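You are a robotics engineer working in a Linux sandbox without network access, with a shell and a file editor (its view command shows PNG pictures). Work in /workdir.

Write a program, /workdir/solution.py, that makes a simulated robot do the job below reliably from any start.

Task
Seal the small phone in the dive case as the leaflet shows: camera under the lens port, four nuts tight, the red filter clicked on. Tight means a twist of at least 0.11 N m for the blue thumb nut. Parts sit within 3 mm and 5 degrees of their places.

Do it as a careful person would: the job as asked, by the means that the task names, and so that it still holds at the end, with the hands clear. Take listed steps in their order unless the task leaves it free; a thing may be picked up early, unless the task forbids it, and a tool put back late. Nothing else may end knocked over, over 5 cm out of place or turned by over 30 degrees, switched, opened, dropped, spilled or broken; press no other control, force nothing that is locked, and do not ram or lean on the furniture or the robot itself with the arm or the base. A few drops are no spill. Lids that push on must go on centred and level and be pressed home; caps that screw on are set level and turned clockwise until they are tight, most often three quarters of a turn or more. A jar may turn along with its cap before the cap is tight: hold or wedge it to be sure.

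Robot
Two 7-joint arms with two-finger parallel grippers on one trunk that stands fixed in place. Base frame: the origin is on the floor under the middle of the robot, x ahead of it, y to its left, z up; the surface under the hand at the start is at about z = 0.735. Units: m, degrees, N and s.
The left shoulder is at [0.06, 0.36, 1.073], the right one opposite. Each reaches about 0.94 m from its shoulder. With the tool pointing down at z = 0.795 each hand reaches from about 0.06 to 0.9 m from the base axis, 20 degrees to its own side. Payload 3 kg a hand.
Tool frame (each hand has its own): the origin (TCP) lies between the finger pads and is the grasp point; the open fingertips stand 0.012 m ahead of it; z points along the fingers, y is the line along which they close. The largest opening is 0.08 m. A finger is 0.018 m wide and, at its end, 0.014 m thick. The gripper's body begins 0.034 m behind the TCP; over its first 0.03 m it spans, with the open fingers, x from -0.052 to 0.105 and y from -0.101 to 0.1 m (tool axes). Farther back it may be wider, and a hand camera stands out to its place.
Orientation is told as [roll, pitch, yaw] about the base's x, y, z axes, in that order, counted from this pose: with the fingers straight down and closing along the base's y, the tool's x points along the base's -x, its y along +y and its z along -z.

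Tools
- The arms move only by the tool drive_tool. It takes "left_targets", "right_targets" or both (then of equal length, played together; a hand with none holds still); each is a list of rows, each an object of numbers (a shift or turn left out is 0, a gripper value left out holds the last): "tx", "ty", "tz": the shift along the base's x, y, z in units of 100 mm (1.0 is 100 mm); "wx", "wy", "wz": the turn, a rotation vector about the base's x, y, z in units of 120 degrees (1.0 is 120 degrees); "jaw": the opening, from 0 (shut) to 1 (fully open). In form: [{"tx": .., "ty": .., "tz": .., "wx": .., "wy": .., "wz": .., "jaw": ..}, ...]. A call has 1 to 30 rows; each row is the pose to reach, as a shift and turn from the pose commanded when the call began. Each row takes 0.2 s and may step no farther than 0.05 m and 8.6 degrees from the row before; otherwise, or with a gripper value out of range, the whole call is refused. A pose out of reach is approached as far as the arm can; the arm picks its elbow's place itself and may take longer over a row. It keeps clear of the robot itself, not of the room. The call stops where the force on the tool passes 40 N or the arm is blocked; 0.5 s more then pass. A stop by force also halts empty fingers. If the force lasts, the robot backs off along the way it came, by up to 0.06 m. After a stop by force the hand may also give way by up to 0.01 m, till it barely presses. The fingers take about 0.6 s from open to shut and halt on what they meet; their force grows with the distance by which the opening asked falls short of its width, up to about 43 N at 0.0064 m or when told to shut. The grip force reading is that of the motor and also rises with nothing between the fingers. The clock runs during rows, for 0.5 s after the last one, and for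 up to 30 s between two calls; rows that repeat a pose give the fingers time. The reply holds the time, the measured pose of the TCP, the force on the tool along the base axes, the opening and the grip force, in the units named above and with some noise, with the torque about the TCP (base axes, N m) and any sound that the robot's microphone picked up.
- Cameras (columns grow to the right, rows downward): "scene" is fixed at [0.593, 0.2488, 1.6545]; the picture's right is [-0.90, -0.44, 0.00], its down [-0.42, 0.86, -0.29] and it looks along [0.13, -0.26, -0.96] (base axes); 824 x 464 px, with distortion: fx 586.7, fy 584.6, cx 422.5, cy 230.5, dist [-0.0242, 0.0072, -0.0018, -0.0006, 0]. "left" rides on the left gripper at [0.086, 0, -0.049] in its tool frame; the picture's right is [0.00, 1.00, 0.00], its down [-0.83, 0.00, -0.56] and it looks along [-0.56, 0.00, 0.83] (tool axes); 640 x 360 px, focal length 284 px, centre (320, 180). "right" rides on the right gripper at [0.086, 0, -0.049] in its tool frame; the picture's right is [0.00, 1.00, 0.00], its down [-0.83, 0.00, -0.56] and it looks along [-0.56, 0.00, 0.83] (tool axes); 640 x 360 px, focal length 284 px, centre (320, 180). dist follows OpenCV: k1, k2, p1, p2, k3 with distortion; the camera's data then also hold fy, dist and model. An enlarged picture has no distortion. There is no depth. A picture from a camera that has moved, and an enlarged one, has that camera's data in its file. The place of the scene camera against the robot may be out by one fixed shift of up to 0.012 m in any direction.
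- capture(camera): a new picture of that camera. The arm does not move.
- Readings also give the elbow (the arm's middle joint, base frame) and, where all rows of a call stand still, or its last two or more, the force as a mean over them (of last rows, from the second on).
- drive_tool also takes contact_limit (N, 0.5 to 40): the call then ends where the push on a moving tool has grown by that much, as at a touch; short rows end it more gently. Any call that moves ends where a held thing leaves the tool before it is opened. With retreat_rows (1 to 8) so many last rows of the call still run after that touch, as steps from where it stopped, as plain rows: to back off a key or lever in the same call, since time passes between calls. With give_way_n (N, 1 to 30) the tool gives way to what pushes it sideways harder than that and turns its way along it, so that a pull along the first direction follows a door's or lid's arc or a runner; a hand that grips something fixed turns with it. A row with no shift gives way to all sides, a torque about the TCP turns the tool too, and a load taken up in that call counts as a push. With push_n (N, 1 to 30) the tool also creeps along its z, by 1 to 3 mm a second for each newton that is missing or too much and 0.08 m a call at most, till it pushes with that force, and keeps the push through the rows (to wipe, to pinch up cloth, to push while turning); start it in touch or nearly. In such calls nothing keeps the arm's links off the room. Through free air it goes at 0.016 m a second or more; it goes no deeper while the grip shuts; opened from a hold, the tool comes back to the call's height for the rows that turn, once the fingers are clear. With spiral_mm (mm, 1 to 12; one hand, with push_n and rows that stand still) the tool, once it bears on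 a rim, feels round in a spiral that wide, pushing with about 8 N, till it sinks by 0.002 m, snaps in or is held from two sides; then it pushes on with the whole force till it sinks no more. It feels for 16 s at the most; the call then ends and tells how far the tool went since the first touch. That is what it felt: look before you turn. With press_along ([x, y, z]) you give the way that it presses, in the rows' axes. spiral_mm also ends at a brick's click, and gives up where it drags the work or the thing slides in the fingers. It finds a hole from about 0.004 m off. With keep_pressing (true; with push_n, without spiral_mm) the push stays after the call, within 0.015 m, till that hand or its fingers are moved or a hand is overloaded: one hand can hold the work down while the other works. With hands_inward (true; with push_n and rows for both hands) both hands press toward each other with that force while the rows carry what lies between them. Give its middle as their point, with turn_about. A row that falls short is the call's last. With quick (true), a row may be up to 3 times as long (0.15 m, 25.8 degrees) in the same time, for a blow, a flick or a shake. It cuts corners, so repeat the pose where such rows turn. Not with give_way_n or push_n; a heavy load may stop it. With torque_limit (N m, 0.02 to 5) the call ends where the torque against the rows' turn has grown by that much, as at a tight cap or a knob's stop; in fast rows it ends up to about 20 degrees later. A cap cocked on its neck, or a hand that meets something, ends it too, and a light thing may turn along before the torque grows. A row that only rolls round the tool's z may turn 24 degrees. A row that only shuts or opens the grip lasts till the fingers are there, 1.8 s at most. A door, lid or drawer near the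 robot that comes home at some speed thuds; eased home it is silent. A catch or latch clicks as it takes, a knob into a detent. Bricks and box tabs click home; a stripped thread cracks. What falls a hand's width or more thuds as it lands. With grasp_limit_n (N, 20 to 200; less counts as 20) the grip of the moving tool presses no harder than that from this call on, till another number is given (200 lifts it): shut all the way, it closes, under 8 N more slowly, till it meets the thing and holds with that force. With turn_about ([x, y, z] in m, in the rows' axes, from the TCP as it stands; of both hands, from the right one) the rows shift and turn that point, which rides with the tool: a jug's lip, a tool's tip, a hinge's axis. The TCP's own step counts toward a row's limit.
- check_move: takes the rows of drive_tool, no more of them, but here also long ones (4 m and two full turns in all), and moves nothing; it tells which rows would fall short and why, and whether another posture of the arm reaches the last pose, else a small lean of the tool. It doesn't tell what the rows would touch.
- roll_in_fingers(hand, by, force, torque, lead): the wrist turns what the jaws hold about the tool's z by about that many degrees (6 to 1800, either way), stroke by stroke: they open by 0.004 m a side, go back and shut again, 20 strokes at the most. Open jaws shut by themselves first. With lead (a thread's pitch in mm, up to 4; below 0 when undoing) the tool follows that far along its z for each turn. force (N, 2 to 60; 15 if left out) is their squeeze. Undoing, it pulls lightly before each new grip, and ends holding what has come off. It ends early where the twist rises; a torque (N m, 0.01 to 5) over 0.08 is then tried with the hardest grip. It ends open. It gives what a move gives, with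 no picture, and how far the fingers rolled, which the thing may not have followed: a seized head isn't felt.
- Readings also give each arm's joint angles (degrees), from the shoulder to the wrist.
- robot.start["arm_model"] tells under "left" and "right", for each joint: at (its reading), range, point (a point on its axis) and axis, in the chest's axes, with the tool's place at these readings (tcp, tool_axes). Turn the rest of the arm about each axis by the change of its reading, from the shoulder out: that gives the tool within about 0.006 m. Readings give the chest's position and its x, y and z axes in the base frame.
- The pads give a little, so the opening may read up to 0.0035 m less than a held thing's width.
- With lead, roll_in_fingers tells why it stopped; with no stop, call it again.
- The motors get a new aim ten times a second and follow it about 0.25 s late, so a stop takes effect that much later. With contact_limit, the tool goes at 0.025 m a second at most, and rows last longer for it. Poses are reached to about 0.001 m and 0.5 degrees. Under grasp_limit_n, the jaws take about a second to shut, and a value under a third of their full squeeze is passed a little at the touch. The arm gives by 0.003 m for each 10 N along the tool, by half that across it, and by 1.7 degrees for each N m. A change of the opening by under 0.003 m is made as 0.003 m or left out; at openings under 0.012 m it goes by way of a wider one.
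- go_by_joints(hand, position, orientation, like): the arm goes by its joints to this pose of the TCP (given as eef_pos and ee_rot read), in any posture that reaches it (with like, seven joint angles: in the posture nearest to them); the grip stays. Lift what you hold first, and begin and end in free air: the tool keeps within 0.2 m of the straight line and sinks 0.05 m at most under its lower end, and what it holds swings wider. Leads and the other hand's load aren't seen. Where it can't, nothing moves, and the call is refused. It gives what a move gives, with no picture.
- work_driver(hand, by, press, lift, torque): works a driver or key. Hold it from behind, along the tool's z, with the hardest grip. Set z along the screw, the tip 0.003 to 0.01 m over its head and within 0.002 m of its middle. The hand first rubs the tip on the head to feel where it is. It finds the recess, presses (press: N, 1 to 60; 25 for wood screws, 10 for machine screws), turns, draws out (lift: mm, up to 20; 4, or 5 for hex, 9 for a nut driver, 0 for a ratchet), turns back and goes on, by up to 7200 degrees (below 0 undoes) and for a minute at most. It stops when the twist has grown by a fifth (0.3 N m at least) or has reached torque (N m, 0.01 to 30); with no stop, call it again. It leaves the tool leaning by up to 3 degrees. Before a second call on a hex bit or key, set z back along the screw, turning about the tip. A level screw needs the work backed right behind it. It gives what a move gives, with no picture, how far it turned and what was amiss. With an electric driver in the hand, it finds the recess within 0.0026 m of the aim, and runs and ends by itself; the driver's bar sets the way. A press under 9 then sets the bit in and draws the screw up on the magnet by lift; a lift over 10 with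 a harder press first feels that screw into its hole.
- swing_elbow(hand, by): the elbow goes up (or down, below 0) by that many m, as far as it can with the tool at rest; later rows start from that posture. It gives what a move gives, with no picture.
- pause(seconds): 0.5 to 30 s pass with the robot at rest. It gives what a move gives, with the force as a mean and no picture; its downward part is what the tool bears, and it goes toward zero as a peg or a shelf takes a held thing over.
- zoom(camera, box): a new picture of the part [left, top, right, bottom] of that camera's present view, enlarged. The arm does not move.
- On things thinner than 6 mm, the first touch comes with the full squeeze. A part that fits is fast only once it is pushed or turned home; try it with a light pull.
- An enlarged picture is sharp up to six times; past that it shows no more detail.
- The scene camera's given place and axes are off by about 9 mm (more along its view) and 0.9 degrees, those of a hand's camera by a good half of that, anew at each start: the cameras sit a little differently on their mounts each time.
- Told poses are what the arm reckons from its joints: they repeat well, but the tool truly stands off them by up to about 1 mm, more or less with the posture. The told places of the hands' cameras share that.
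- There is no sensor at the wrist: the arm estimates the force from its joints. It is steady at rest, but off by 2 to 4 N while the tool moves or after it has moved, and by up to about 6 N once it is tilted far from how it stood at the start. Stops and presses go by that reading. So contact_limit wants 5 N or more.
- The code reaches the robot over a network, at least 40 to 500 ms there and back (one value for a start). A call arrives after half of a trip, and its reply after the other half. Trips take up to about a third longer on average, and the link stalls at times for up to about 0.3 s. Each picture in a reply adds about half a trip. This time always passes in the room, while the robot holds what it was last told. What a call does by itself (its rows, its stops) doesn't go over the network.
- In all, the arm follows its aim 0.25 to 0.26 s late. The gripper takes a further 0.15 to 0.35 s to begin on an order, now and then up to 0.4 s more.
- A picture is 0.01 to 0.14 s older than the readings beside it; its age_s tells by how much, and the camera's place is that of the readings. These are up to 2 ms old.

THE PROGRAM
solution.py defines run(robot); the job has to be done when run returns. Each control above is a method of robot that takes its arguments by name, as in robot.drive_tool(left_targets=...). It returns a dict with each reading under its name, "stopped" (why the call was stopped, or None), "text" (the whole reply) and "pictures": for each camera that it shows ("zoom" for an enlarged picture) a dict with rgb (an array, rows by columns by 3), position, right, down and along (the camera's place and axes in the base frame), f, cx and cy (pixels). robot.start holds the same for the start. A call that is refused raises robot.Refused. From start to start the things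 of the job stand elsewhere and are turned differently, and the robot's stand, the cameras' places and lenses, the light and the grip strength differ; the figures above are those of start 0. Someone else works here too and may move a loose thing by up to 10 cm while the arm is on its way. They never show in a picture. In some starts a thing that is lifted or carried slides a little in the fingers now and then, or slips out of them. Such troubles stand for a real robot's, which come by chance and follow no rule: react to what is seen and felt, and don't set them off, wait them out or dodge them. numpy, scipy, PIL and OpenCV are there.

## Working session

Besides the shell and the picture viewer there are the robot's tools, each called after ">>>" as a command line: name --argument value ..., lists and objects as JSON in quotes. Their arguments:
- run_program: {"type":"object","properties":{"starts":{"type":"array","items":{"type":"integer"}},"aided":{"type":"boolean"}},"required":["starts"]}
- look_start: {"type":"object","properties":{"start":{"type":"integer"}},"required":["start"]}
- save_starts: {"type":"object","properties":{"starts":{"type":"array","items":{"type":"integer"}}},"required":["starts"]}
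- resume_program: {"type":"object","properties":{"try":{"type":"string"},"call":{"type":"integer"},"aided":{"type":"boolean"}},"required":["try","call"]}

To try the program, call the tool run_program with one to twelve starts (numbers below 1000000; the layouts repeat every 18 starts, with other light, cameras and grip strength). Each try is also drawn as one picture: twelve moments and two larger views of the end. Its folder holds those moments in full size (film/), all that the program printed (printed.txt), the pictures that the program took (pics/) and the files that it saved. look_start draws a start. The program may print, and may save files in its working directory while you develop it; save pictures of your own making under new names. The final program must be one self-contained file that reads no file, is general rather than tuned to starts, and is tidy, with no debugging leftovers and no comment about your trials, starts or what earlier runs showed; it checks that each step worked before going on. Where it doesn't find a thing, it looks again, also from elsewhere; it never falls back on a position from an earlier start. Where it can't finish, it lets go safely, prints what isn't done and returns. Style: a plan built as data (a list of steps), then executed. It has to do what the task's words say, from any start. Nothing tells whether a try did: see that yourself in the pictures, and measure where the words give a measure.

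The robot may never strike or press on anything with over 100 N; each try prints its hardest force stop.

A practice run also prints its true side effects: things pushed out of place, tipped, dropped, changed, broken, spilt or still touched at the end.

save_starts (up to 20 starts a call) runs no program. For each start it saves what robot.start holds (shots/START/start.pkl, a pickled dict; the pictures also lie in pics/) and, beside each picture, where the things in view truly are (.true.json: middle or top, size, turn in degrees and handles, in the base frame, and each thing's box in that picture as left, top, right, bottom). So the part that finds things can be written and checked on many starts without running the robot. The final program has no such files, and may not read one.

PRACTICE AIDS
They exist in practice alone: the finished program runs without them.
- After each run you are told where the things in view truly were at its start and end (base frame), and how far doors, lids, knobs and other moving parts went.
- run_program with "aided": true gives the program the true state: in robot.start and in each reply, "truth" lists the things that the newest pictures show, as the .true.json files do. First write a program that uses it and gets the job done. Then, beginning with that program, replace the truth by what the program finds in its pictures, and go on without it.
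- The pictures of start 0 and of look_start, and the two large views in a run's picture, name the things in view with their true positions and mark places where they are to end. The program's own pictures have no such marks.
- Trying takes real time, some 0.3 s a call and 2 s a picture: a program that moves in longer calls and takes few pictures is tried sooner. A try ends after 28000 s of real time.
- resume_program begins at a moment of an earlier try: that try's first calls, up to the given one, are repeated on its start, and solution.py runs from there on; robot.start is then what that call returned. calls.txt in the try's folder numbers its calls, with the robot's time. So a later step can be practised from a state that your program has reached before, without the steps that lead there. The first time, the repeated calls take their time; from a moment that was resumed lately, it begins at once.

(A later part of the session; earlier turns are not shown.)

```bash
cd /workdir; cat src/a_geo.py src/b_shapes.py
```

```text
"""Seal a small phone in its dive case: phone, lid, four thumb nuts, red filter.

Lengths are in metres and poses are 4 x 4 matrices in the base frame. The shapes of the parts are
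given in millimetres: x runs toward the camera end and z up. The steps are listed in PLAN.
"""
from collections import namedtuple
from heapq import heappop, heappush
from itertools import islice, product

import cv2
import numpy as np
from scipy.ndimage import gaussian_filter1d
from scipy.spatial.transform import Rotation

MM = 1e-3
DEG = np.pi / 180
UP = np.array([0.0, 0.0, 1.0])


class Setback(Exception):
    """A step did not work this time."""


# ---------------------------------------------------------------------------------- geometry

def unit(v):
    return v / max(np.linalg.norm(v), 1e-12)


def dist(a, b):
    return float(np.linalg.norm(np.subtract(a, b)))


def wrap(degrees):
    return (degrees + 180) % 360 - 180


def nearest_heading(heading, to):
    """Of a heading and its opposite, the one nearer to another."""
    return to + wrap(2 * (heading - to)) / 2


def turn(rotvec):
    return Rotation.from_rotvec(rotvec).as_matrix()


def rotvec(R):
    return Rotation.from_matrix(R).as_rotvec()


def pose(p=(0, 0, 0), R=None):
    T = np.eye(4)
    T[:3, 3] = p
    if R is not None:
        T[:3, :3] = R
    return T


def level(p=(0, 0, 0), yaw=0.0):
    return pose(p, turn(UP * yaw * DEG))


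def pitched(degrees):
    return pose(R=turn([0, degrees * DEG, 0]))


def inverse(T):
    return pose(-T[:3, :3].T @ T[:3, 3], T[:3, :3].T)


def place(T, points):
    return np.asarray(points) @ T[:3, :3].T + T[:3, 3]


def nudged(T, x):
    """T shifted by x[:3] and turned by x[3:], both in its own axes."""
    return T @ pose(x[:3], turn(x[3:6]))


def shifted(T, shift):
    return pose(T[:3, 3] + shift, T[:3, :3])


def apart(S, T):
    """The distance between two poses, seen from above."""
    return dist(S[:2, 3], T[:2, 3])


def yaw_of(T):
    return float(np.arctan2(T[1, 0], T[0, 0]) / DEG)


def angle(a, b):
    return float(np.arccos(np.clip(unit(a) @ unit(b), -1, 1)) / DEG)


def tilt_of(T):
    """The angle between a pose's z axis and the vertical, whichever way the axis points."""
    return float(np.arccos(min(abs(T[2, 2]), 1)) / DEG)


def swing(a, b):
    """The rotation vector of the smallest turn from direction a to direction b."""
    return unit(np.cross(a, b)) * angle(a, b) * DEG


def levelled(T, within):
    """T set exactly upright if it is tilted by no more than so many degrees."""
    return level(T[:3, 3], yaw_of(T)) if tilt_of(T) <= within else T


def meet(origins, directions):
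    """The point nearest to several lines."""
    across = [np.eye(3) - np.outer(unit(d), unit(d)) for d in directions]
    return np.linalg.solve(sum(across), sum(A @ p for A, p in zip(across, origins)))


def cheapest(options, surcharge):
    """Yields options by their cost plus a surcharge, which is worked out only where it matters."""
    queue = sorted((option.cost, False, k) for k, option in enumerate(options))
    while queue and queue[0][0] < np.inf:
        cost, charged, k = heappop(queue)
        if charged:
            yield options[k]
        else:
            heappush(queue, (cost + surcharge(options[k]), True, k))


def spread(shift, tilt):
    """By how much a pose may be off: millimetres along and degrees about its x, y and z."""
    return np.r_[np.multiply(shift, MM), np.multiply(tilt, DEG)]


def solve(residuals, spreads, scale, x, rounds):
    """Robust least squares. Each unknown is drawn toward 0 and may stray by about its spread."""
    stiffness = 1 / np.square(spreads)
    for _ in range(rounds):
        r = residuals(x) / scale
        J = np.stack([(residuals(x + d) / scale - r) / 1e-6 for d in 1e-6 * np.eye(len(x))], 1)
        w = 1 / (1 + r * r)
        x = x - np.linalg.solve(J.T @ (w[:, None] * J) + np.diag(stiffness),
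                                J.T @ (w * r) + stiffness * x)
    return x


# ------------------------------------------------------------------------------------ shapes

def grid(xs, ys, zs):
    return np.array(list(product(xs, ys, zs))) * MM


def at(x, z):
    return np.array([x, 0, z]) * MM


def disc(radius, z, x=0.0):
    t = np.arange(36) * 10 * DEG
    return np.c_[x + radius * np.cos(t), radius * np.sin(t), np.full(len(t), z)] * MM


def plate(length, width, radius, z, x=0.0):
    """A rectangle with rounded corners."""
    return np.array([(x + a * (length / 2 - radius + radius * np.cos(t)),
                      b * (width / 2 - radius + radius * np.sin(t)), z)
                     for a, b, t in product((1, -1), (1, -1), np.linspace(0, np.pi / 2, 6))]) * MM


def stack(*rings):
    return np.vstack(rings)


def knob(radius, height, bevel=0.8):
    """A bevelled cylinder about its own middle."""
    return stack(*[disc(r, side * z) for side in (1, -1)
                   for r, z in ((radius, height / 2 - bevel), (radius - bevel, height / 2))])


TOOL_DOWN = np.diag([-1.0, 1.0, -1.0])
TIP = 12 * MM
HAND = stack(grid((-20, 20), np.linspace(-104, 104, 11), (-34, -90)),
             grid((-53, -36), (-18, 0, 18), (-46, -85)),
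             grid((75, 105), (-20, 0, 20), (-42, -85)),
             grid((-50, 50), (-50, 50), (-130, -250)))
FINGER = stack(*[grid((-half, 0, half), (0, thick / 2, thick), [z])
                 for z, half, thick in ((12, 9, 14), (2, 9, 15), (-8, 9, 16), (-34, 11, 27))])


def fingers(gap):
    """Points on both fingers, in the tool frame."""
    finger = FINGER + [0, gap / 2, 0]
    return finger, finger * [1, -1, 1]


def tool(p=(0, 0, 0), yaw=0.0, lean=(0, 0, 0)):
    """A tool pose: fingers down, turned by yaw degrees, then leaned by a rotation vector."""
    return pose(p, turn(lean) @ turn(UP * yaw * DEG) @ TOOL_DOWN)


def backed(T, by):
    """A tool pose drawn back along the fingers."""
    return T @ pose([0, 0, -by])


# An edge is the outline of a convex shape. The colour grows (RISES) or fades (FALLS) outward
# across the outline, or the outline is a dark LINE. A kind's most striking edge comes first.
Edge = namedtuple("Edge", "corners colour contrast")
RISES, FALLS, LINE = 1, -1, 0
# A solid is an upright block with rounded corners, to keep the hand clear of.
Solid = namedtuple("Solid", "x y length width radius low high")
# A grip is the pose of a tool whose fingers close on the middle of a part's sides. With a final
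# grip the part can be assembled; any other only serves to lay it down better.
Grip = namedtuple("Grip", "frame width cost final")
# A patch is the coloured area by which a part is spotted.
Patch = namedtuple("Patch", "colour middle length width")
# Bites are how far the fingertips may pass a grip's middle, the best first. Lies are the turns
# that a part's patch does not tell apart.
Kind = namedtuple("Kind", "name body opaque patch edges solids grips bites lies round",
                  defaults=[[level(), level(yaw=180)], False])
# A seat is a part's place in the housing. The part enters it by depth, is aimed at it from hover
# above it, and is let go with the fingers at opening.
Seat = namedtuple("Seat", "name kind place depth hover opening")


def grips(places, yaws, width, cost=0.0, final=True):
    return [Grip(tool(at(x, z), yaw), width * MM, cost, final) for (x, z), yaw in product(places, yaws)]


def round_kind(name, colour, absorbed, diameter, height):
    body = knob(diameter / 2 - 0.15, height)
    by_rim = [Grip(pitched(flip) @ tool(yaw=yaw), diameter * MM, 0.0, True)
              for flip, yaw in product((0, 180), range(0, 360, 15))]
    by_faces = [Grip(pose(R=turn([side * 90 * DEG, 0, 0])) @ pitched(spin), height * MM, 4.0, False)
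                for side, spin in product((1, -1), (0, 180))]
    lies = [level()] + [level(yaw=yaw) @ pitched(tilt) for tilt, step in ((30, 60), (90, 30))
                        for yaw in range(0, 6 * step, step)]
    return Kind(name, body, [body], Patch(colour, at(0, 0), diameter, diameter), [Edge(body, absorbed, RISES)],
                [Solid(0, 0, diameter, diameter, diameter / 2, -height / 2, height / 2)],
                by_rim + by_faces, (3.5, 2, 0.5, -1), lies, True)


STUDS = [(73, 38), (-73, -38), (-73, 38), (73, -38)]
CASE_BODY = stack(plate(166, 100, 11.4, 0), plate(166, 100, 11.4, 15))
CASE_RIM = [Edge(stack(plate(166, 100, 11.4, 1), plate(166, 100, 11.4, 15)), "yellow", FALLS),
            Edge(plate(129, 95.1, 8.1, 16), "light", LINE)]
CASE_FLOOR = [Edge(plate(81.7, 51.5, 3.9, 4.1, x=-14.15), "yellow", RISES),
              Edge(disc(6.5, 4.1, x=46.85), "yellow", RISES)]
CASE = Kind("housing", CASE_BODY, [CASE_BODY], Patch("yellow", at(0, 10), 166, 100), CASE_RIM + CASE_FLOOR,
            [Solid(0, 0, 166, 100, 11, 0, 4)]
            + [solid for s in (1, -1) for solid in (Solid(s * 72.5, 0, 21, 100, 0, 0, 16),
                                                    Solid(0, s * 47.5, 144, 5, 0, 0, 16),
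                                                    Solid(s * 77, 0, 42, 56, 0, 0, 8.5))]
            + [Solid(x, y, 10, 10, 5, 0, 30) for x, y in STUDS],
            grips([(72.5, 14), (-72.5, 14)], (90, -90), 21, final=False), (4, 2.5, 1))
FILLED_CASE = CASE._replace(edges=CASE_RIM, lies=[level()])
CLOSED_CASE = FILLED_CASE._replace(patch=Patch("yellow", at(-12, 29), 50, 16))
PHONE_BODY = stack(plate(118, 56, 8, 0), plate(118, 56, 8, 9))
PHONE = Kind("phone", PHONE_BODY, [PHONE_BODY], Patch("teal", at(0, 9), 115, 53),
             [Edge(plate(114.8, 52.8, 6.5, 9), "teal", FALLS), Edge(disc(7.2, 9.1, x=44), "teal", RISES)],
             [Solid(0, 0, 118, 56, 8, 0, 9)],
             grips([(0, 4.5)], (0, 180), 56) + grips([(18, 4.5), (-18, 4.5)], (0, 180), 56, 2.0, False), (3, 1.5, 0))
HANDLE = stack(*[plate(49.7 - cut, 15.5 - cut, 3 - cut / 2, z, x=-12)
                 for z, cut in ((6.8, 0), (15.2, 0), (16.7, 0.8), (17.8, 3), (18.2, 5.8))])
PORT = stack(disc(13.95, 5.5, x=44.1), disc(13.95, 15, x=44.1))
LID = Kind("lid", stack(plate(166, 100, 11, 0), plate(166, 100, 11, 5)), [HANDLE, PORT], Patch("yellow", at(-12, 13), 50, 16),
           [Edge(HANDLE, "yellow", FALLS), Edge(PORT, "light", RISES), Edge(disc(10.2, 15.3, x=44.1), "light", FALLS)],
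           [Solid(0, 0, 166, 100, 11, 0, 5), Solid(-12, 0, 50, 16, 3, 0, 18), Solid(44, 0, 28, 28, 14, 0, 15)],
           grips([(-3, 11.5)], [180], 15.5) + grips([(-3, 11.5)], [0], 15.5, final=False), (4, 2.5, 1))
NUT = round_kind("nut", "blue", "red light", 18, 11)
FILTER = round_kind("filter", "red", "green light", 35, 13)
PHONE_SEAT = Seat("phone", PHONE, (0, 0, 4), 12, 35, 59)
LID_SEAT = Seat("lid", LID, (0, 0, 16), 14, 28, 32)
NUT_SEATS = [Seat(f"nut {k}", NUT, (x, y, 31.2), 4.5, 45, 28) for k, (x, y) in enumerate(STUDS, 1)]
FILTER_SEAT = Seat("filter", FILTER, (44.1, 0, 31.3), 6, 45, 42)
THREAD, NUT_DOWN, FILTER_DOWN = 0.8, 26.4, 29.9
BOARD_DEPTH, BOARD_WIDTH, BOARD_HEIGHT = 270, 520, 6
BOARD_BODY = grid((-BOARD_DEPTH / 2, BOARD_DEPTH / 2), (-BOARD_WIDTH / 2, BOARD_WIDTH / 2), (0, BOARD_HEIGHT))
BOARD_SOLID = Solid(0, 0, BOARD_DEPTH + 3, BOARD_WIDTH + 3, 0, -50, BOARD_HEIGHT - 0.5)


def distance_to(solids, T, points):
    """How near the points come to the solids of a thing at pose T."""
    u, v, w = (place(inverse(T), points) / MM).T
    x, y, length, width, radius, low, high = np.array(solids, float).T[..., None]
    q = np.stack([abs(u - x) - length / 2 + radius, abs(v - y) - width / 2 + radius])
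    beside = np.linalg.norm(np.maximum(q, 0), axis=0) + np.minimum(q.max(0), 0) - radius
    return float(np.maximum(beside, np.maximum(low - w, w - high)).min()) * MM
```

```bash
cd /workdir; cat src/c_vision.py
```

```text
# ------------------------------------------------------------------------------------ vision

PICTURE = np.array([640, 360])
COLOURS = {
    "yellow": lambda r, g, b: np.minimum(r, g) - b,
    "teal": lambda r, g, b: np.minimum(g, b) - r - abs(g - b),
    "blue": lambda r, g, b: b - np.maximum(r, g),
    "red": lambda r, g, b: r - np.maximum(g, b) - abs(g - b),
}
LIGHTS = {"light": (1 / 3, 1 / 3, 1 / 3), "red light": (1, 0, 0), "green light": (0, 1, 0)}
VIVID = 0.09
Fit = namedtuple("Fit", "pose quality mount")


class Shot:
    """A picture from a hand's camera, with the camera's place. blind masks the fingers and the border."""

    def __init__(self, picture, arm):
        self.rgb = picture["rgb"].astype(np.float32)
        self.f, self.centre = picture["f"], np.array([picture["cx"], picture["cy"]]) - 0.5
        axes = np.stack([picture[k] for k in ("right", "down", "along")], 1)
        self.told = pose(picture["position"], Rotation.from_matrix(axes).as_matrix())
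        self.mount, self.eye = arm.mount, nudged(self.told, arm.mount)
        self.channels = {}
        self.blind = np.ones(self.rgb.shape[:2], np.uint8)
        self.blind[3:-3, 3:-3] = 0
        for finger in fingers(arm.gap):
            self.hide(place(arm.tcp, finger))

    def project(self, points, eye=None):
        eye = self.eye if eye is None else eye
        d = (np.asarray(points) - eye[:3, 3]) @ eye[:3, :3]
        return d[..., :2] / np.maximum(d[..., 2:], 5 * MM) * self.f + self.centre

    def on_height(self, pixels, z):
        """Where the pixels' rays meet the level plane at z."""
        d = np.c_[(pixels - self.centre) / self.f, np.ones(len(pixels))] @ self.eye[:3, :3].T
        return self.eye[:3, 3] + d * (z - self.eye[2, 3]) / np.minimum(d[:, 2:], -0.02)

    def scale(self, point):
        """Pixels to the metre at a point."""
        return self.f / dist(self.eye[:3, 3], point)

    def channel(self, colour):
        if colour not in self.channels:
            self.channels[colour] = (np.log(self.rgb @ np.float32(LIGHTS[colour]) + 20) / 3 if colour in LIGHTS else
                                     np.maximum(COLOURS[colour](*self.rgb.transpose(2, 0, 1)), 0) / (self.rgb.sum(2) + 60))
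        return self.channels[colour]

    def vivid(self, colour):
        """The mask of a colour, without specks."""
        mask = (self.channel(colour) > VIVID).astype(np.uint8)
        return mask & cv2.dilate(cv2.erode(mask, np.ones((2, 2))), np.ones((5, 5)))

    def cover(self, points):
        """The mask of a convex shape."""
        corners = np.clip(self.project(points), -2e4, 2e4).round().astype(np.int32)
        return cv2.fillConvexPoly(np.zeros_like(self.blind), cv2.convexHull(corners), 1)

    def hide(self, points):
        self.blind |= self.cover(points)

    def shows(self, pixels):
        return sample(self.blind, pixels[None], 1)[0] == 0


def sample(image, pixels, outside):
    pixels = pixels.astype(np.float32)
    return cv2.remap(image, pixels[..., 0], pixels[..., 1], cv2.INTER_LINEAR, borderValue=outside)


def grown(mask, pixels):
    return (cv2.distanceTransform(1 - mask, cv2.DIST_L2, 3) <= pixels).astype(np.uint8)


def hull_of(mask):
    return cv2.convexHull(cv2.findNonZero(mask)).reshape(-1, 2).astype(float)


def patches(shot, patch, z):
    """The level pose, on the plane at z, of each whole area that has a patch's colour and about its size."""
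    mask = shot.vivid(patch.colour)
    scale = shot.scale(shot.on_height(PICTURE[None] / 2, z)[0])
    count, labels, stats, _ = cv2.connectedComponentsWithStats(grown(mask, patch.length / 25 * MM * scale))
    found = []
    for k in 1 + np.argsort(-stats[1:, cv2.CC_STAT_AREA])[:30]:
        hull = hull_of(mask * (labels == k))
        (x, y), sides, heading = cv2.minAreaRect((shot.on_height(hull, z)[:, :2] / MM).astype(np.float32))
        fits = all(0.55 * size < side < 1.2 * size + 16 for side, size in zip(sorted(sides), (patch.width, patch.length)))
        if fits and shot.shows(hull + 2 * np.sign(hull - hull.mean(0))).all():
            found.append(level([x * MM, y * MM, z], heading + 90 * (sides[0] < sides[1])))
    return found


def outline(shot, T, corners, eye):
    """Points along a convex shape's outline in a picture, and the outward normals there."""
    u = shot.project(place(T, corners), eye)
    a = cv2.convexHull(u.astype(np.float32), returnPoints=False).ravel()
    b = np.roll(a, -1)
    length = np.maximum(np.linalg.norm(u[b] - u[a], axis=1), 1e-9)
    run = np.r_[0, np.cumsum(length)]
    s = np.linspace(0, run[-1], int(np.clip(run[-1] / 7, 16, 300)), endpoint=False)
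    k = np.searchsorted(run, s, "right") - 1
    t = ((s - run[k]) / length[k])[:, None]
    normals = (u[b] - u[a])[k][:, ::-1] * [1, -1] / length[k, None]
    normals *= np.sign(((u[a][k] - u.mean(0)) * normals).sum(1))[:, None]
    return corners[a[k]] * (1 - t) + corners[b[k]] * t, normals


def find_edge(image, pixels, normals, reach, contrast):
    """How far along each normal the edge lies, and whether there is one. Of a fading colour's
    strong edges the outermost counts."""
    s = np.arange(-reach - 6, reach + 6.1, 0.5)
    line = pixels[:, None] + s[None, :, None] * normals[:, None]
    aside = normals[:, None, ::-1] * [1.5, -1.5]
    profile = sum(sample(image, line + k * aside, np.nan) for k in (-1, 0, 1)) / 3
    if contrast == LINE:
        response = 12 * gaussian_filter1d(profile, 3, axis=1, order=2, truncate=3.5)
    else:
        response = 5 * contrast * gaussian_filter1d(profile, 2, axis=1, order=1)
    response, s = np.nan_to_num(response[:, 11:-11]), s[11:-11]
    inner = response[:, 1:-1]
    peaks = (inner >= response[:, :-2]) & (inner >= response[:, 2:])
    strong = peaks & (inner >= (0.6 if contrast == FALLS else 1) * (inner * peaks).max(1, keepdims=True))
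    i = (strong * np.arange(1, len(s) - 1)).argmax(1) + 1
    a, b, c = (response[np.arange(len(i)), i + k] for k in (-1, 0, 1))
    offset = s[i] + 0.5 * np.clip(0.5 * (a - c) / np.minimum(a - 2 * b + c, -1e-9), -1, 1)
    return offset, (b >= a) & (b >= c) & (b > 0.02)


def fit_edges(shots, edges, T, spreads, reach):
    """Fits a shape's edges to the pictures, searching within reach at first and then ever nearer.

    The quality is the least share of an edge that is found where the pose puts it. With twelve
    spreads, the last six let the mount of the camera that took the pictures be fitted as well.
    """
    def eyes(x):
        return [shot.eye if len(x) == 6 else nudged(shot.told, shot.mount + x[6:]) for shot in shots]

    def residuals(x):
        at, eye = nudged(T, x), eyes(x)
        return np.concatenate([((shots[i].project(place(at, points), eye[i]) - seen) * normals).sum(1)
                               for i, points, seen, normals in matches])

    x = np.zeros(len(spreads))
    for reach in np.geomspace(reach, 0.5 * MM, 3 + int(np.log2(reach / MM))):
        at, matches, owners, scales, in_view = nudged(T, x), [], [], [], np.zeros(len(edges))
        for (i, eye), (k, edge) in product(enumerate(eyes(x)), enumerate(edges[:1] if reach > 5 * MM else edges)):
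            points, normals = outline(shots[i], at, edge.corners, eye)
            pixels = shots[i].project(place(at, points), eye)
            scale = shots[i].scale(place(at, edge.corners.mean(0)))
            span = int(np.clip(reach * scale, 3, 80))
            offset, found = find_edge(shots[i].channel(edge.colour), pixels, normals, span, edge.contrast)
            seen, visible = pixels + offset[:, None] * normals, shots[i].shows(pixels)
            found &= visible & shots[i].shows(seen)
            matches.append((i, points[found], seen[found], normals[found]))
            owners += [k] * found.sum()
            scales += [max(0.7, span / 6, 0.18 * MM * scale)] * found.sum()
            in_view[k] += visible.sum()
        if len(owners) < 15:
            return Fit(T, 0.0, shots[0].mount)
        x = solve(residuals, spreads, np.array(scales), x, 4)
    close = np.bincount(np.array(owners)[abs(residuals(x)) < 2.5 * np.array(scales)], minlength=len(edges))
    shares = (close / np.maximum(in_view, 1))[in_view >= min(12, in_view.max())]
    return Fit(nudged(T, x), shares.min(), shots[0].mount + (x[6:] if len(x) > 6 else 0))


def find_part(shots, kind, guess, spreads):
    """Fits a part that lies near a guess, trying the ways in which it may lie."""
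    mark = kind.patch.middle
    middle, heading, sightings = place(guess, mark), yaw_of(guess), []
    for shot in shots:
        seen = sorted(patches(shot, kind.patch, middle[2]), key=lambda T: dist(T[:3, 3], middle))
        sightings += [(shot.eye[:3, 3], T) for T in seen[:1] if dist(T[:3, 3], middle) < 35 * MM]
    if len(sightings) > 1:
        middle = meet([eye for eye, _ in sightings], [T[:3, 3] - eye for eye, T in sightings])
        heading = nearest_heading(yaw_of(sightings[0][1]), heading)
    fits = [fit_edges(shots, kind.edges, level(middle, heading) @ lie @ pose(-mark), spreads,
                      (4 if kind.round else 10) * MM) for lie in kind.lies]
    return max(fits, key=lambda fit: fit.quality + 0.03 * (fit is fits[0]))


def find_board(shots, z):
    """The pose of the grey board: the place where its outline best matches the pictures' contrasts."""
    cell = 4 * MM
    xs, ys = np.arange(0.3, 1.1, cell), np.arange(-0.65, 0.65, cell)
    plane = np.stack(np.meshgrid(xs, ys, [z + BOARD_HEIGHT / 2 * MM], indexing="ij"), -1)[:, :, 0]
    slopes = 0
    for shot in shots:
        light = sample(np.where(shot.blind, np.nan, shot.channel("light")), shot.project(plane), np.nan)
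        slopes += np.clip(np.nan_to_num(np.gradient(cv2.GaussianBlur(light, (5, 5), 1.2))), -0.01, 0.01)
    places = []
    for yaw in np.arange(-18, 18.1, 1.5):
        corners = place(level(yaw=yaw), BOARD_BODY)[:, 1::-1] / cell + 80
        shape = cv2.fillConvexPoly(np.ones((161, 161), np.float32), cv2.convexHull(corners.round().astype(np.int32)), 0)
        match = sum(cv2.filter2D(slope, -1, kernel, borderType=cv2.BORDER_CONSTANT)
                    for slope, kernel in zip(slopes, np.gradient(shape)))
        i, j = np.unravel_index(match.argmax(), match.shape)
        places.append((match.max(), level([xs[i], ys[j], z], yaw)))
    rough = max(places, key=lambda entry: entry[0])[1]
    return fit_edges(shots, [Edge(BOARD_BODY, "light", RISES)], rough, spread((9, 9, 0.01), (0.01, 0.01, 2)), 8 * MM)
```

```bash
cd /workdir; cat src/d_arm.py
```

```text
# -------------------------------------------------------------------------------------- arms

CAMERA = pose([0.086, 0, -0.049], np.array([[0, -0.8264, -0.5631], [1, 0, 0], [0, -0.5631, 0.8264]]))
FOCAL = 283.9
WIDEST = 80 * MM
HOME_POSTURE = [0, -25, 0, 150, 0, 55, 0]


class Link:
    """The robot and its newest readings."""

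    def __init__(self, robot):
        self.robot, self.readings = robot, robot.start

    def call(self, control, **arguments):
        try:
            reply = getattr(self.robot, control)(**arguments)
        except self.robot.Refused as refusal:
            raise Setback(f"{control} was refused: {refusal}") from refusal
        if "left_eef_pos" in reply:
            self.readings = reply
        return reply


class Arm:
    """One arm with its camera.

    aim is the pose last commanded and mount the camera's mounting error. load is the thing in
    the fingers and held that thing's pose in the tool frame.
    """

    def __init__(self, link, side):
        self.link, self.side = link, side
        self.sign = 1 if side == "left" else -1
        self.shoulder = np.add(link.readings["chest position"], link.robot.start["arm_model"][side]["point"][0])
        self.home = tool([0.42, 0.36 * self.sign, 1.0])
        self.aim, self.mount = self.tcp, np.zeros(6)
        self.load = self.held = None

    def reading(self, name):
        return np.array(self.link.readings[f"{self.side}_{name}"])

    @property
    def tcp(self):
        R = Rotation.from_euler("xyz", self.reading("ee_rot"), degrees=True).as_matrix()
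        return pose(self.reading("eef_pos"), R @ TOOL_DOWN)

    @property
    def gap(self):
        return float(self.reading("finger_gap"))

    def extent(self, T):
        """Points round the hand and its load, with the tool at a pose."""
        load = [place(self.held, self.load.kind.body)] if self.load else []
        return place(T, stack(HAND, *fingers(self.gap), *load))

    def easy_yaw(self, T):
        """The yaw in the middle of the wrist's range at a place."""
        dx, dy = T[:2, 3] - self.shoulder[:2]
        return float(np.arctan2(dy, dx) / DEG) - 45 * self.sign

    def attitude(self, T):
        """The lean of a tool pose and its yaw, counted the way round that the wrist can take."""
        lean, easy = swing(-UP, T[:3, 2]), self.easy_yaw(T)
        return lean, easy + wrap(yaw_of(turn(-lean) @ T[:3, :3] @ TOOL_DOWN) - easy)

    def stretch(self, T):
        """The distance from the shoulder to the wrist at a tool pose."""
        v = place(T, [0, 0, -0.207]) - self.shoulder
        along = v @ T[:3, 2]
        return float(np.hypot(np.sqrt(max(v @ v - along ** 2, 0)) - 0.088, along))

    def strain(self, T):
        """The cost of a tool pose: 0 with the arm at ease, infinite beyond its reach."""
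        stretch = self.stretch(T)
        if not 0.21 < stretch < 0.712:
            return np.inf
        twist = abs(self.attitude(T)[1] - self.easy_yaw(T))
        return np.inf if twist > 135 else max(stretch - 0.66, 0) / 0.03 + max(twist - 80, 0) / 50

    def path(self, start, goal, step, turn_step=8.0):
        """Evenly spaced poses from start to goal."""
        (lean0, yaw0), (lean1, yaw1) = self.attitude(start), self.attitude(goal)
        swept = dist(lean0, lean1) / DEG + abs(yaw1 - yaw0)
        count = int(max(dist(start[:3, 3], goal[:3, 3]) / step, swept / turn_step)) + 1
        return [tool(start[:3, 3] * (1 - t) + goal[:3, 3] * t, yaw0 * (1 - t) + yaw1 * t, lean0 * (1 - t) + lean1 * t)
                for t in np.arange(1, count + 1) / count]

    def route(self, goals, step, turn_step):
        poses = [self.aim]
        for goal in goals:
            poses += self.path(poses[-1], goal, step, turn_step)
        return poses[1:]

    def rows(self, poses, gap=None):
        rows = []
        for T in poses:
            move = np.r_[(T[:3, 3] - self.aim[:3, 3]) * 10, rotvec(T[:3, :3] @ self.aim[:3, :3].T) / (120 * DEG)]
            rows.append(dict(zip(("tx", "ty", "tz", "wx", "wy", "wz"), move.tolist())))
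            if gap is not None:
                rows[-1]["jaw"] = float(np.clip(gap / WIDEST, 0, 1))
        return {f"{self.side}_targets": rows}

    def can_reach(self, *goals):
        rows = self.rows(self.route(goals, 0.1, 30)[:30])
        return "fall short" not in self.link.call("check_move", **rows)["text"]

    def follow(self, poses, gap=None, **options):
        """Drives through the poses; gives why the arm stopped short, or None."""
        for k in range(0, len(poses), 20):
            part = poses[k:k + 20]
            reply = self.link.call("drive_tool", **self.rows(part, gap), **options)
            short = reply["stopped"] or ("out of reach" if "out of reach" in reply["text"] else None)
            self.aim = self.tcp if short or "push_n" in options else part[-1]
            if self.load:
                self.load.pose = self.tcp @ self.held
                if self.gap < 5 * MM:
                    thing, self.load = self.load, None
                    raise Setback(f"the {thing.kind.name} slipped out of the fingers")
            if short:
                return short
        return None

    def move(self, *goals, step=40 * MM, gap=None):
        poses = self.route(goals, step, 8.4)
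        short = self.follow(poses + poses[-1:], gap)
        if short:
            raise Setback(f"the {self.side} arm stopped: {short}")

    def raise_elbow(self):
        """Swings the elbow back over the arm, from where it strays as the arm works."""
        if abs(self.reading("joint angles")[2]) > 30:
            self.link.call("swing_elbow", hand=self.side, by=0.3)

    def rest(self):
        """At home, takes up the posture that belongs there."""
        if abs(self.reading("joint angles")[2]) > 5:
            self.link.call("go_by_joints", hand=self.side, position=self.home[:3, 3].tolist(),
                           orientation=[0, 0, 0], like=HOME_POSTURE)
            self.aim = self.tcp

    def settle(self, goal):
        """Moves to a near pose and trims the aim if the tool comes to rest too far off it."""
        self.move(goal, step=8 * MM)
        error = goal[:3, 3] - self.tcp[:3, 3]
        if np.linalg.norm(error[:2]) > 0.6 * MM:
            self.move(shifted(self.aim, 0.7 * error))

    def feel(self, shift, force):
        """Moves straight on until it meets so many newtons; gives how far it fell short."""
        start, way = self.aim, unit(shift)
        if not self.follow(self.route([shifted(start, shift)], 1.5 * MM, 8.4), contact_limit=force):
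            return 0.0
        gone = (self.tcp - start)[:3, 3] @ way
        self.aim = shifted(start, way * gone)
        return float(np.linalg.norm(shift) - gone)

    def press(self, force, **options):
        """Pushes along the fingers with so many newtons; gives what was heard."""
        self.follow([self.aim] * 7, push_n=force, **options)
        return self.link.readings.get("heard") or ""

    def jaws(self, gap, **options):
        self.follow([self.aim] * 2, gap, **options)

    def roll(self, degrees, squeeze, torque, lead):
        """Turns the thing between the fingers clockwise; gives how far, and whether it met the torque."""
        reply = self.link.call("roll_in_fingers", hand=self.side, by=float(degrees), force=squeeze,
                               torque=torque, lead=lead)
        self.aim = self.tcp
        if reply["stopped"] and "twist" not in reply["stopped"]:
            raise Setback(f"turning stopped: {reply['stopped']}")
        return reply["fingers rolled"], bool(reply["stopped"])

    def look(self, points=None, margin=0.0):
        """A picture, enlarged to take in just the points and a margin round them if there are any."""
        if points is not None:
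            d = place(inverse(nudged(self.tcp @ CAMERA, self.mount)), points)
            depth = np.maximum(d[:, 2:], 5 * MM)
            low, high = (np.clip(pick((d[:, :2] + side * margin) / depth, 0) * FOCAL + PICTURE / 2, 0, PICTURE)
                         for pick, side in ((np.min, -1), (np.max, 1)))
            size = PICTURE * max(((high - low) / PICTURE).max(), 1 / 6)
            if size[0] < 0.9 * PICTURE[0]:
                corner = np.clip((low + high - size) / 2, 0, PICTURE - size)
                reply = self.link.call("zoom", camera=self.side, box=np.r_[corner, corner + size].tolist())
                return Shot(reply["pictures"]["zoom"], self)
        return Shot(self.link.call("capture", camera=self.side)["pictures"][self.side], self)
```

```bash
cd /workdir; cat src/e_bench.py
```

```text
# ------------------------------------------------------------------------------------- bench

CRUISE = 45 * MM
# Places in the board's frame. Things are set down on the board or on the table before it
# (x from, x to, half width, height). The leaflet stands behind the board and leans back.
SURFACES = [(-130, 130, 255, BOARD_HEIGHT), (-355, -142, 280, 0)]
LEAFLET_FOOT, LEAFLET_SLOPE = 150 * MM, 1.4
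ROUGHLY = spread((4, 4, 4), (0.2, 0.2, 3))


class Thing:
    """A part. Once it is assembled, seated is its pose in the housing's frame."""

    def __init__(self, kind, T):
        self.kind, self.pose, self.seated = kind, T, None

    @property
    def body(self):
        return place(self.pose, self.kind.body)


class Bench:
    """What is known of the table, the board and the parts. misses are places where a part was sought in vain."""

    def __init__(self):
        self.table, self.board, self.case = 0.735, None, None
        self.loose, self.assembled, self.misses = [], {}, []

    @property
    def things(self):
        for thing in self.assembled.values():
            thing.pose = self.case.pose @ thing.seated
        return [self.case, *self.assembled.values(), *self.loose]

    def sightings(self, shots, kind):
        """The poses at which the pictures show things of a kind round the board, the likeliest first."""
        z = self.table + BOARD_HEIGHT * MM + kind.patch.middle[2] - kind.body[:, 2].min()
        groups = []
        for T in (T for shot in shots for T in patches(shot, kind.patch, z)):
            x, y, _ = place(inverse(self.board), T[:3, 3]) / MM
            near = [group for group in groups if apart(group[0], T) < (15 + kind.patch.width / 5) * MM]
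            if near:
                near[0].append(T)
            elif -400 < x < 180 and abs(y) < 400:
                groups.append([T])
        groups.sort(key=lambda group: 3 * self.doubt(group[0]) - len(group))
        return [level(np.mean([T[:3, 3] for T in group], 0), yaw_of(group[0])) @ pose(-kind.patch.middle)
                for group in groups]

    def doubt(self, T):
        return sum(apart(T, miss) < 25 * MM for miss in self.misses)

    def spot_case(self, shots):
        """Keeps the housing's pose unless the pictures show it better elsewhere."""
        seen = self.sightings(shots, self.case.kind if self.case else CASE)[:4]
        if self.case is None:
            if not seen:
                raise Setback("the housing is not to be seen")
            self.case = Thing(CASE, seen[0])
        case, mark = self.case, self.case.kind.patch.middle
        guesses = [case.pose] + [level(place(T, mark), nearest_heading(yaw_of(T), yaw_of(case.pose))) @ pose(-mark)
                                 for T in seen]
        case.pose = max(guesses, key=lambda T: fit_edges(shots, CASE_RIM, T, ROUGHLY, 8 * MM).quality
                        + 0.15 * (T is case.pose) - 0.3 * self.doubt(T))

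    def note(self, shots):
        """Notes where the pictures show the board and the parts. A part that they miss stays where it was."""
        board = find_board(shots, self.table)
        if board.quality > 0.4:
            self.board = levelled(board.pose, 5)
        if self.board is None:
            raise Setback("the board is not to be seen")
        self.spot_case(shots)
        fixed = [thing for thing in self.things if thing.seated is not None]
        for kind in (PHONE, LID, NUT, FILTER):
            same = [thing for thing in fixed if thing.kind is kind]
            seen = [T for T in self.sightings(shots, kind) if all(apart(T, thing.pose) > 22 * MM for thing in same)]
            seen = seen if kind is NUT else seen[:1 - len(same)]
            if seen:
                self.loose = [thing for thing in self.loose if thing.kind is not kind] + [Thing(kind, T) for T in seen]

    def choose(self, kind):
        """The loose thing of a kind to take next."""
        things = [thing for thing in self.loose if thing.kind is kind]
        if not things:
            raise Setback(f"no loose {kind.name} is to be seen")
        return min(things, key=lambda thing: self.doubt(thing.pose) + apart(thing.pose, self.case.pose))

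    def support(self, points):
        """The height of the surface that lies under all of the points, or None."""
        x, y, _ = (place(inverse(self.board), points) / MM).T
        return next((self.table + height * MM for near, far, half, height in SURFACES
                     if near < x.min() and x.max() < far and abs(y).max() < half), None)

    def spots(self):
        return place(self.board, grid(range(-330, 100, 20), range(-240, 241, 30), [0]))

    def leaflet_height(self, points):
        return self.table + (place(inverse(self.board), points)[:, 0] - LEAFLET_FOOT) * LEAFLET_SLOPE

    def rise(self, points):
        """By how much the points must be raised to pass over everything."""
        return max(float((np.maximum(self.leaflet_height(points), self.table + CRUISE) - points[:, 2]).max()), 0.0)

    def hazard(self, T, opening, ignore=None):
        """The cost of the open hand's nearness to things at a pose: infinite if it would touch one."""
        points = place(T, stack(HAND, *fingers(opening)))
        margin = np.r_[np.full(len(HAND), 2 * MM), np.zeros(2 * len(FINGER))]
        points[:, 2] -= margin
        gaps = np.array([points[:, 2].min() - self.table, distance_to([BOARD_SOLID], self.board, points)]
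                        + [distance_to(thing.kind.solids, thing.pose, points) for thing in self.things if thing is not ignore])
        overhang = max((self.leaflet_height(points) - points[:, 2])[:len(HAND)].max(), 0)
        return np.inf if gaps.min() < 0.7 * MM else float(2 * np.exp(-gaps / (3 * MM)).sum() + overhang / (10 * MM))

    def room(self, thing, T):
        """The distance from a thing at a pose to the nearest other thing."""
        return min(min(distance_to(other.kind.solids, other.pose, place(T, thing.kind.body) + UP * 3 * MM),
                       distance_to(thing.kind.solids, T, other.body))
                   for other in self.things if other is not thing)
```

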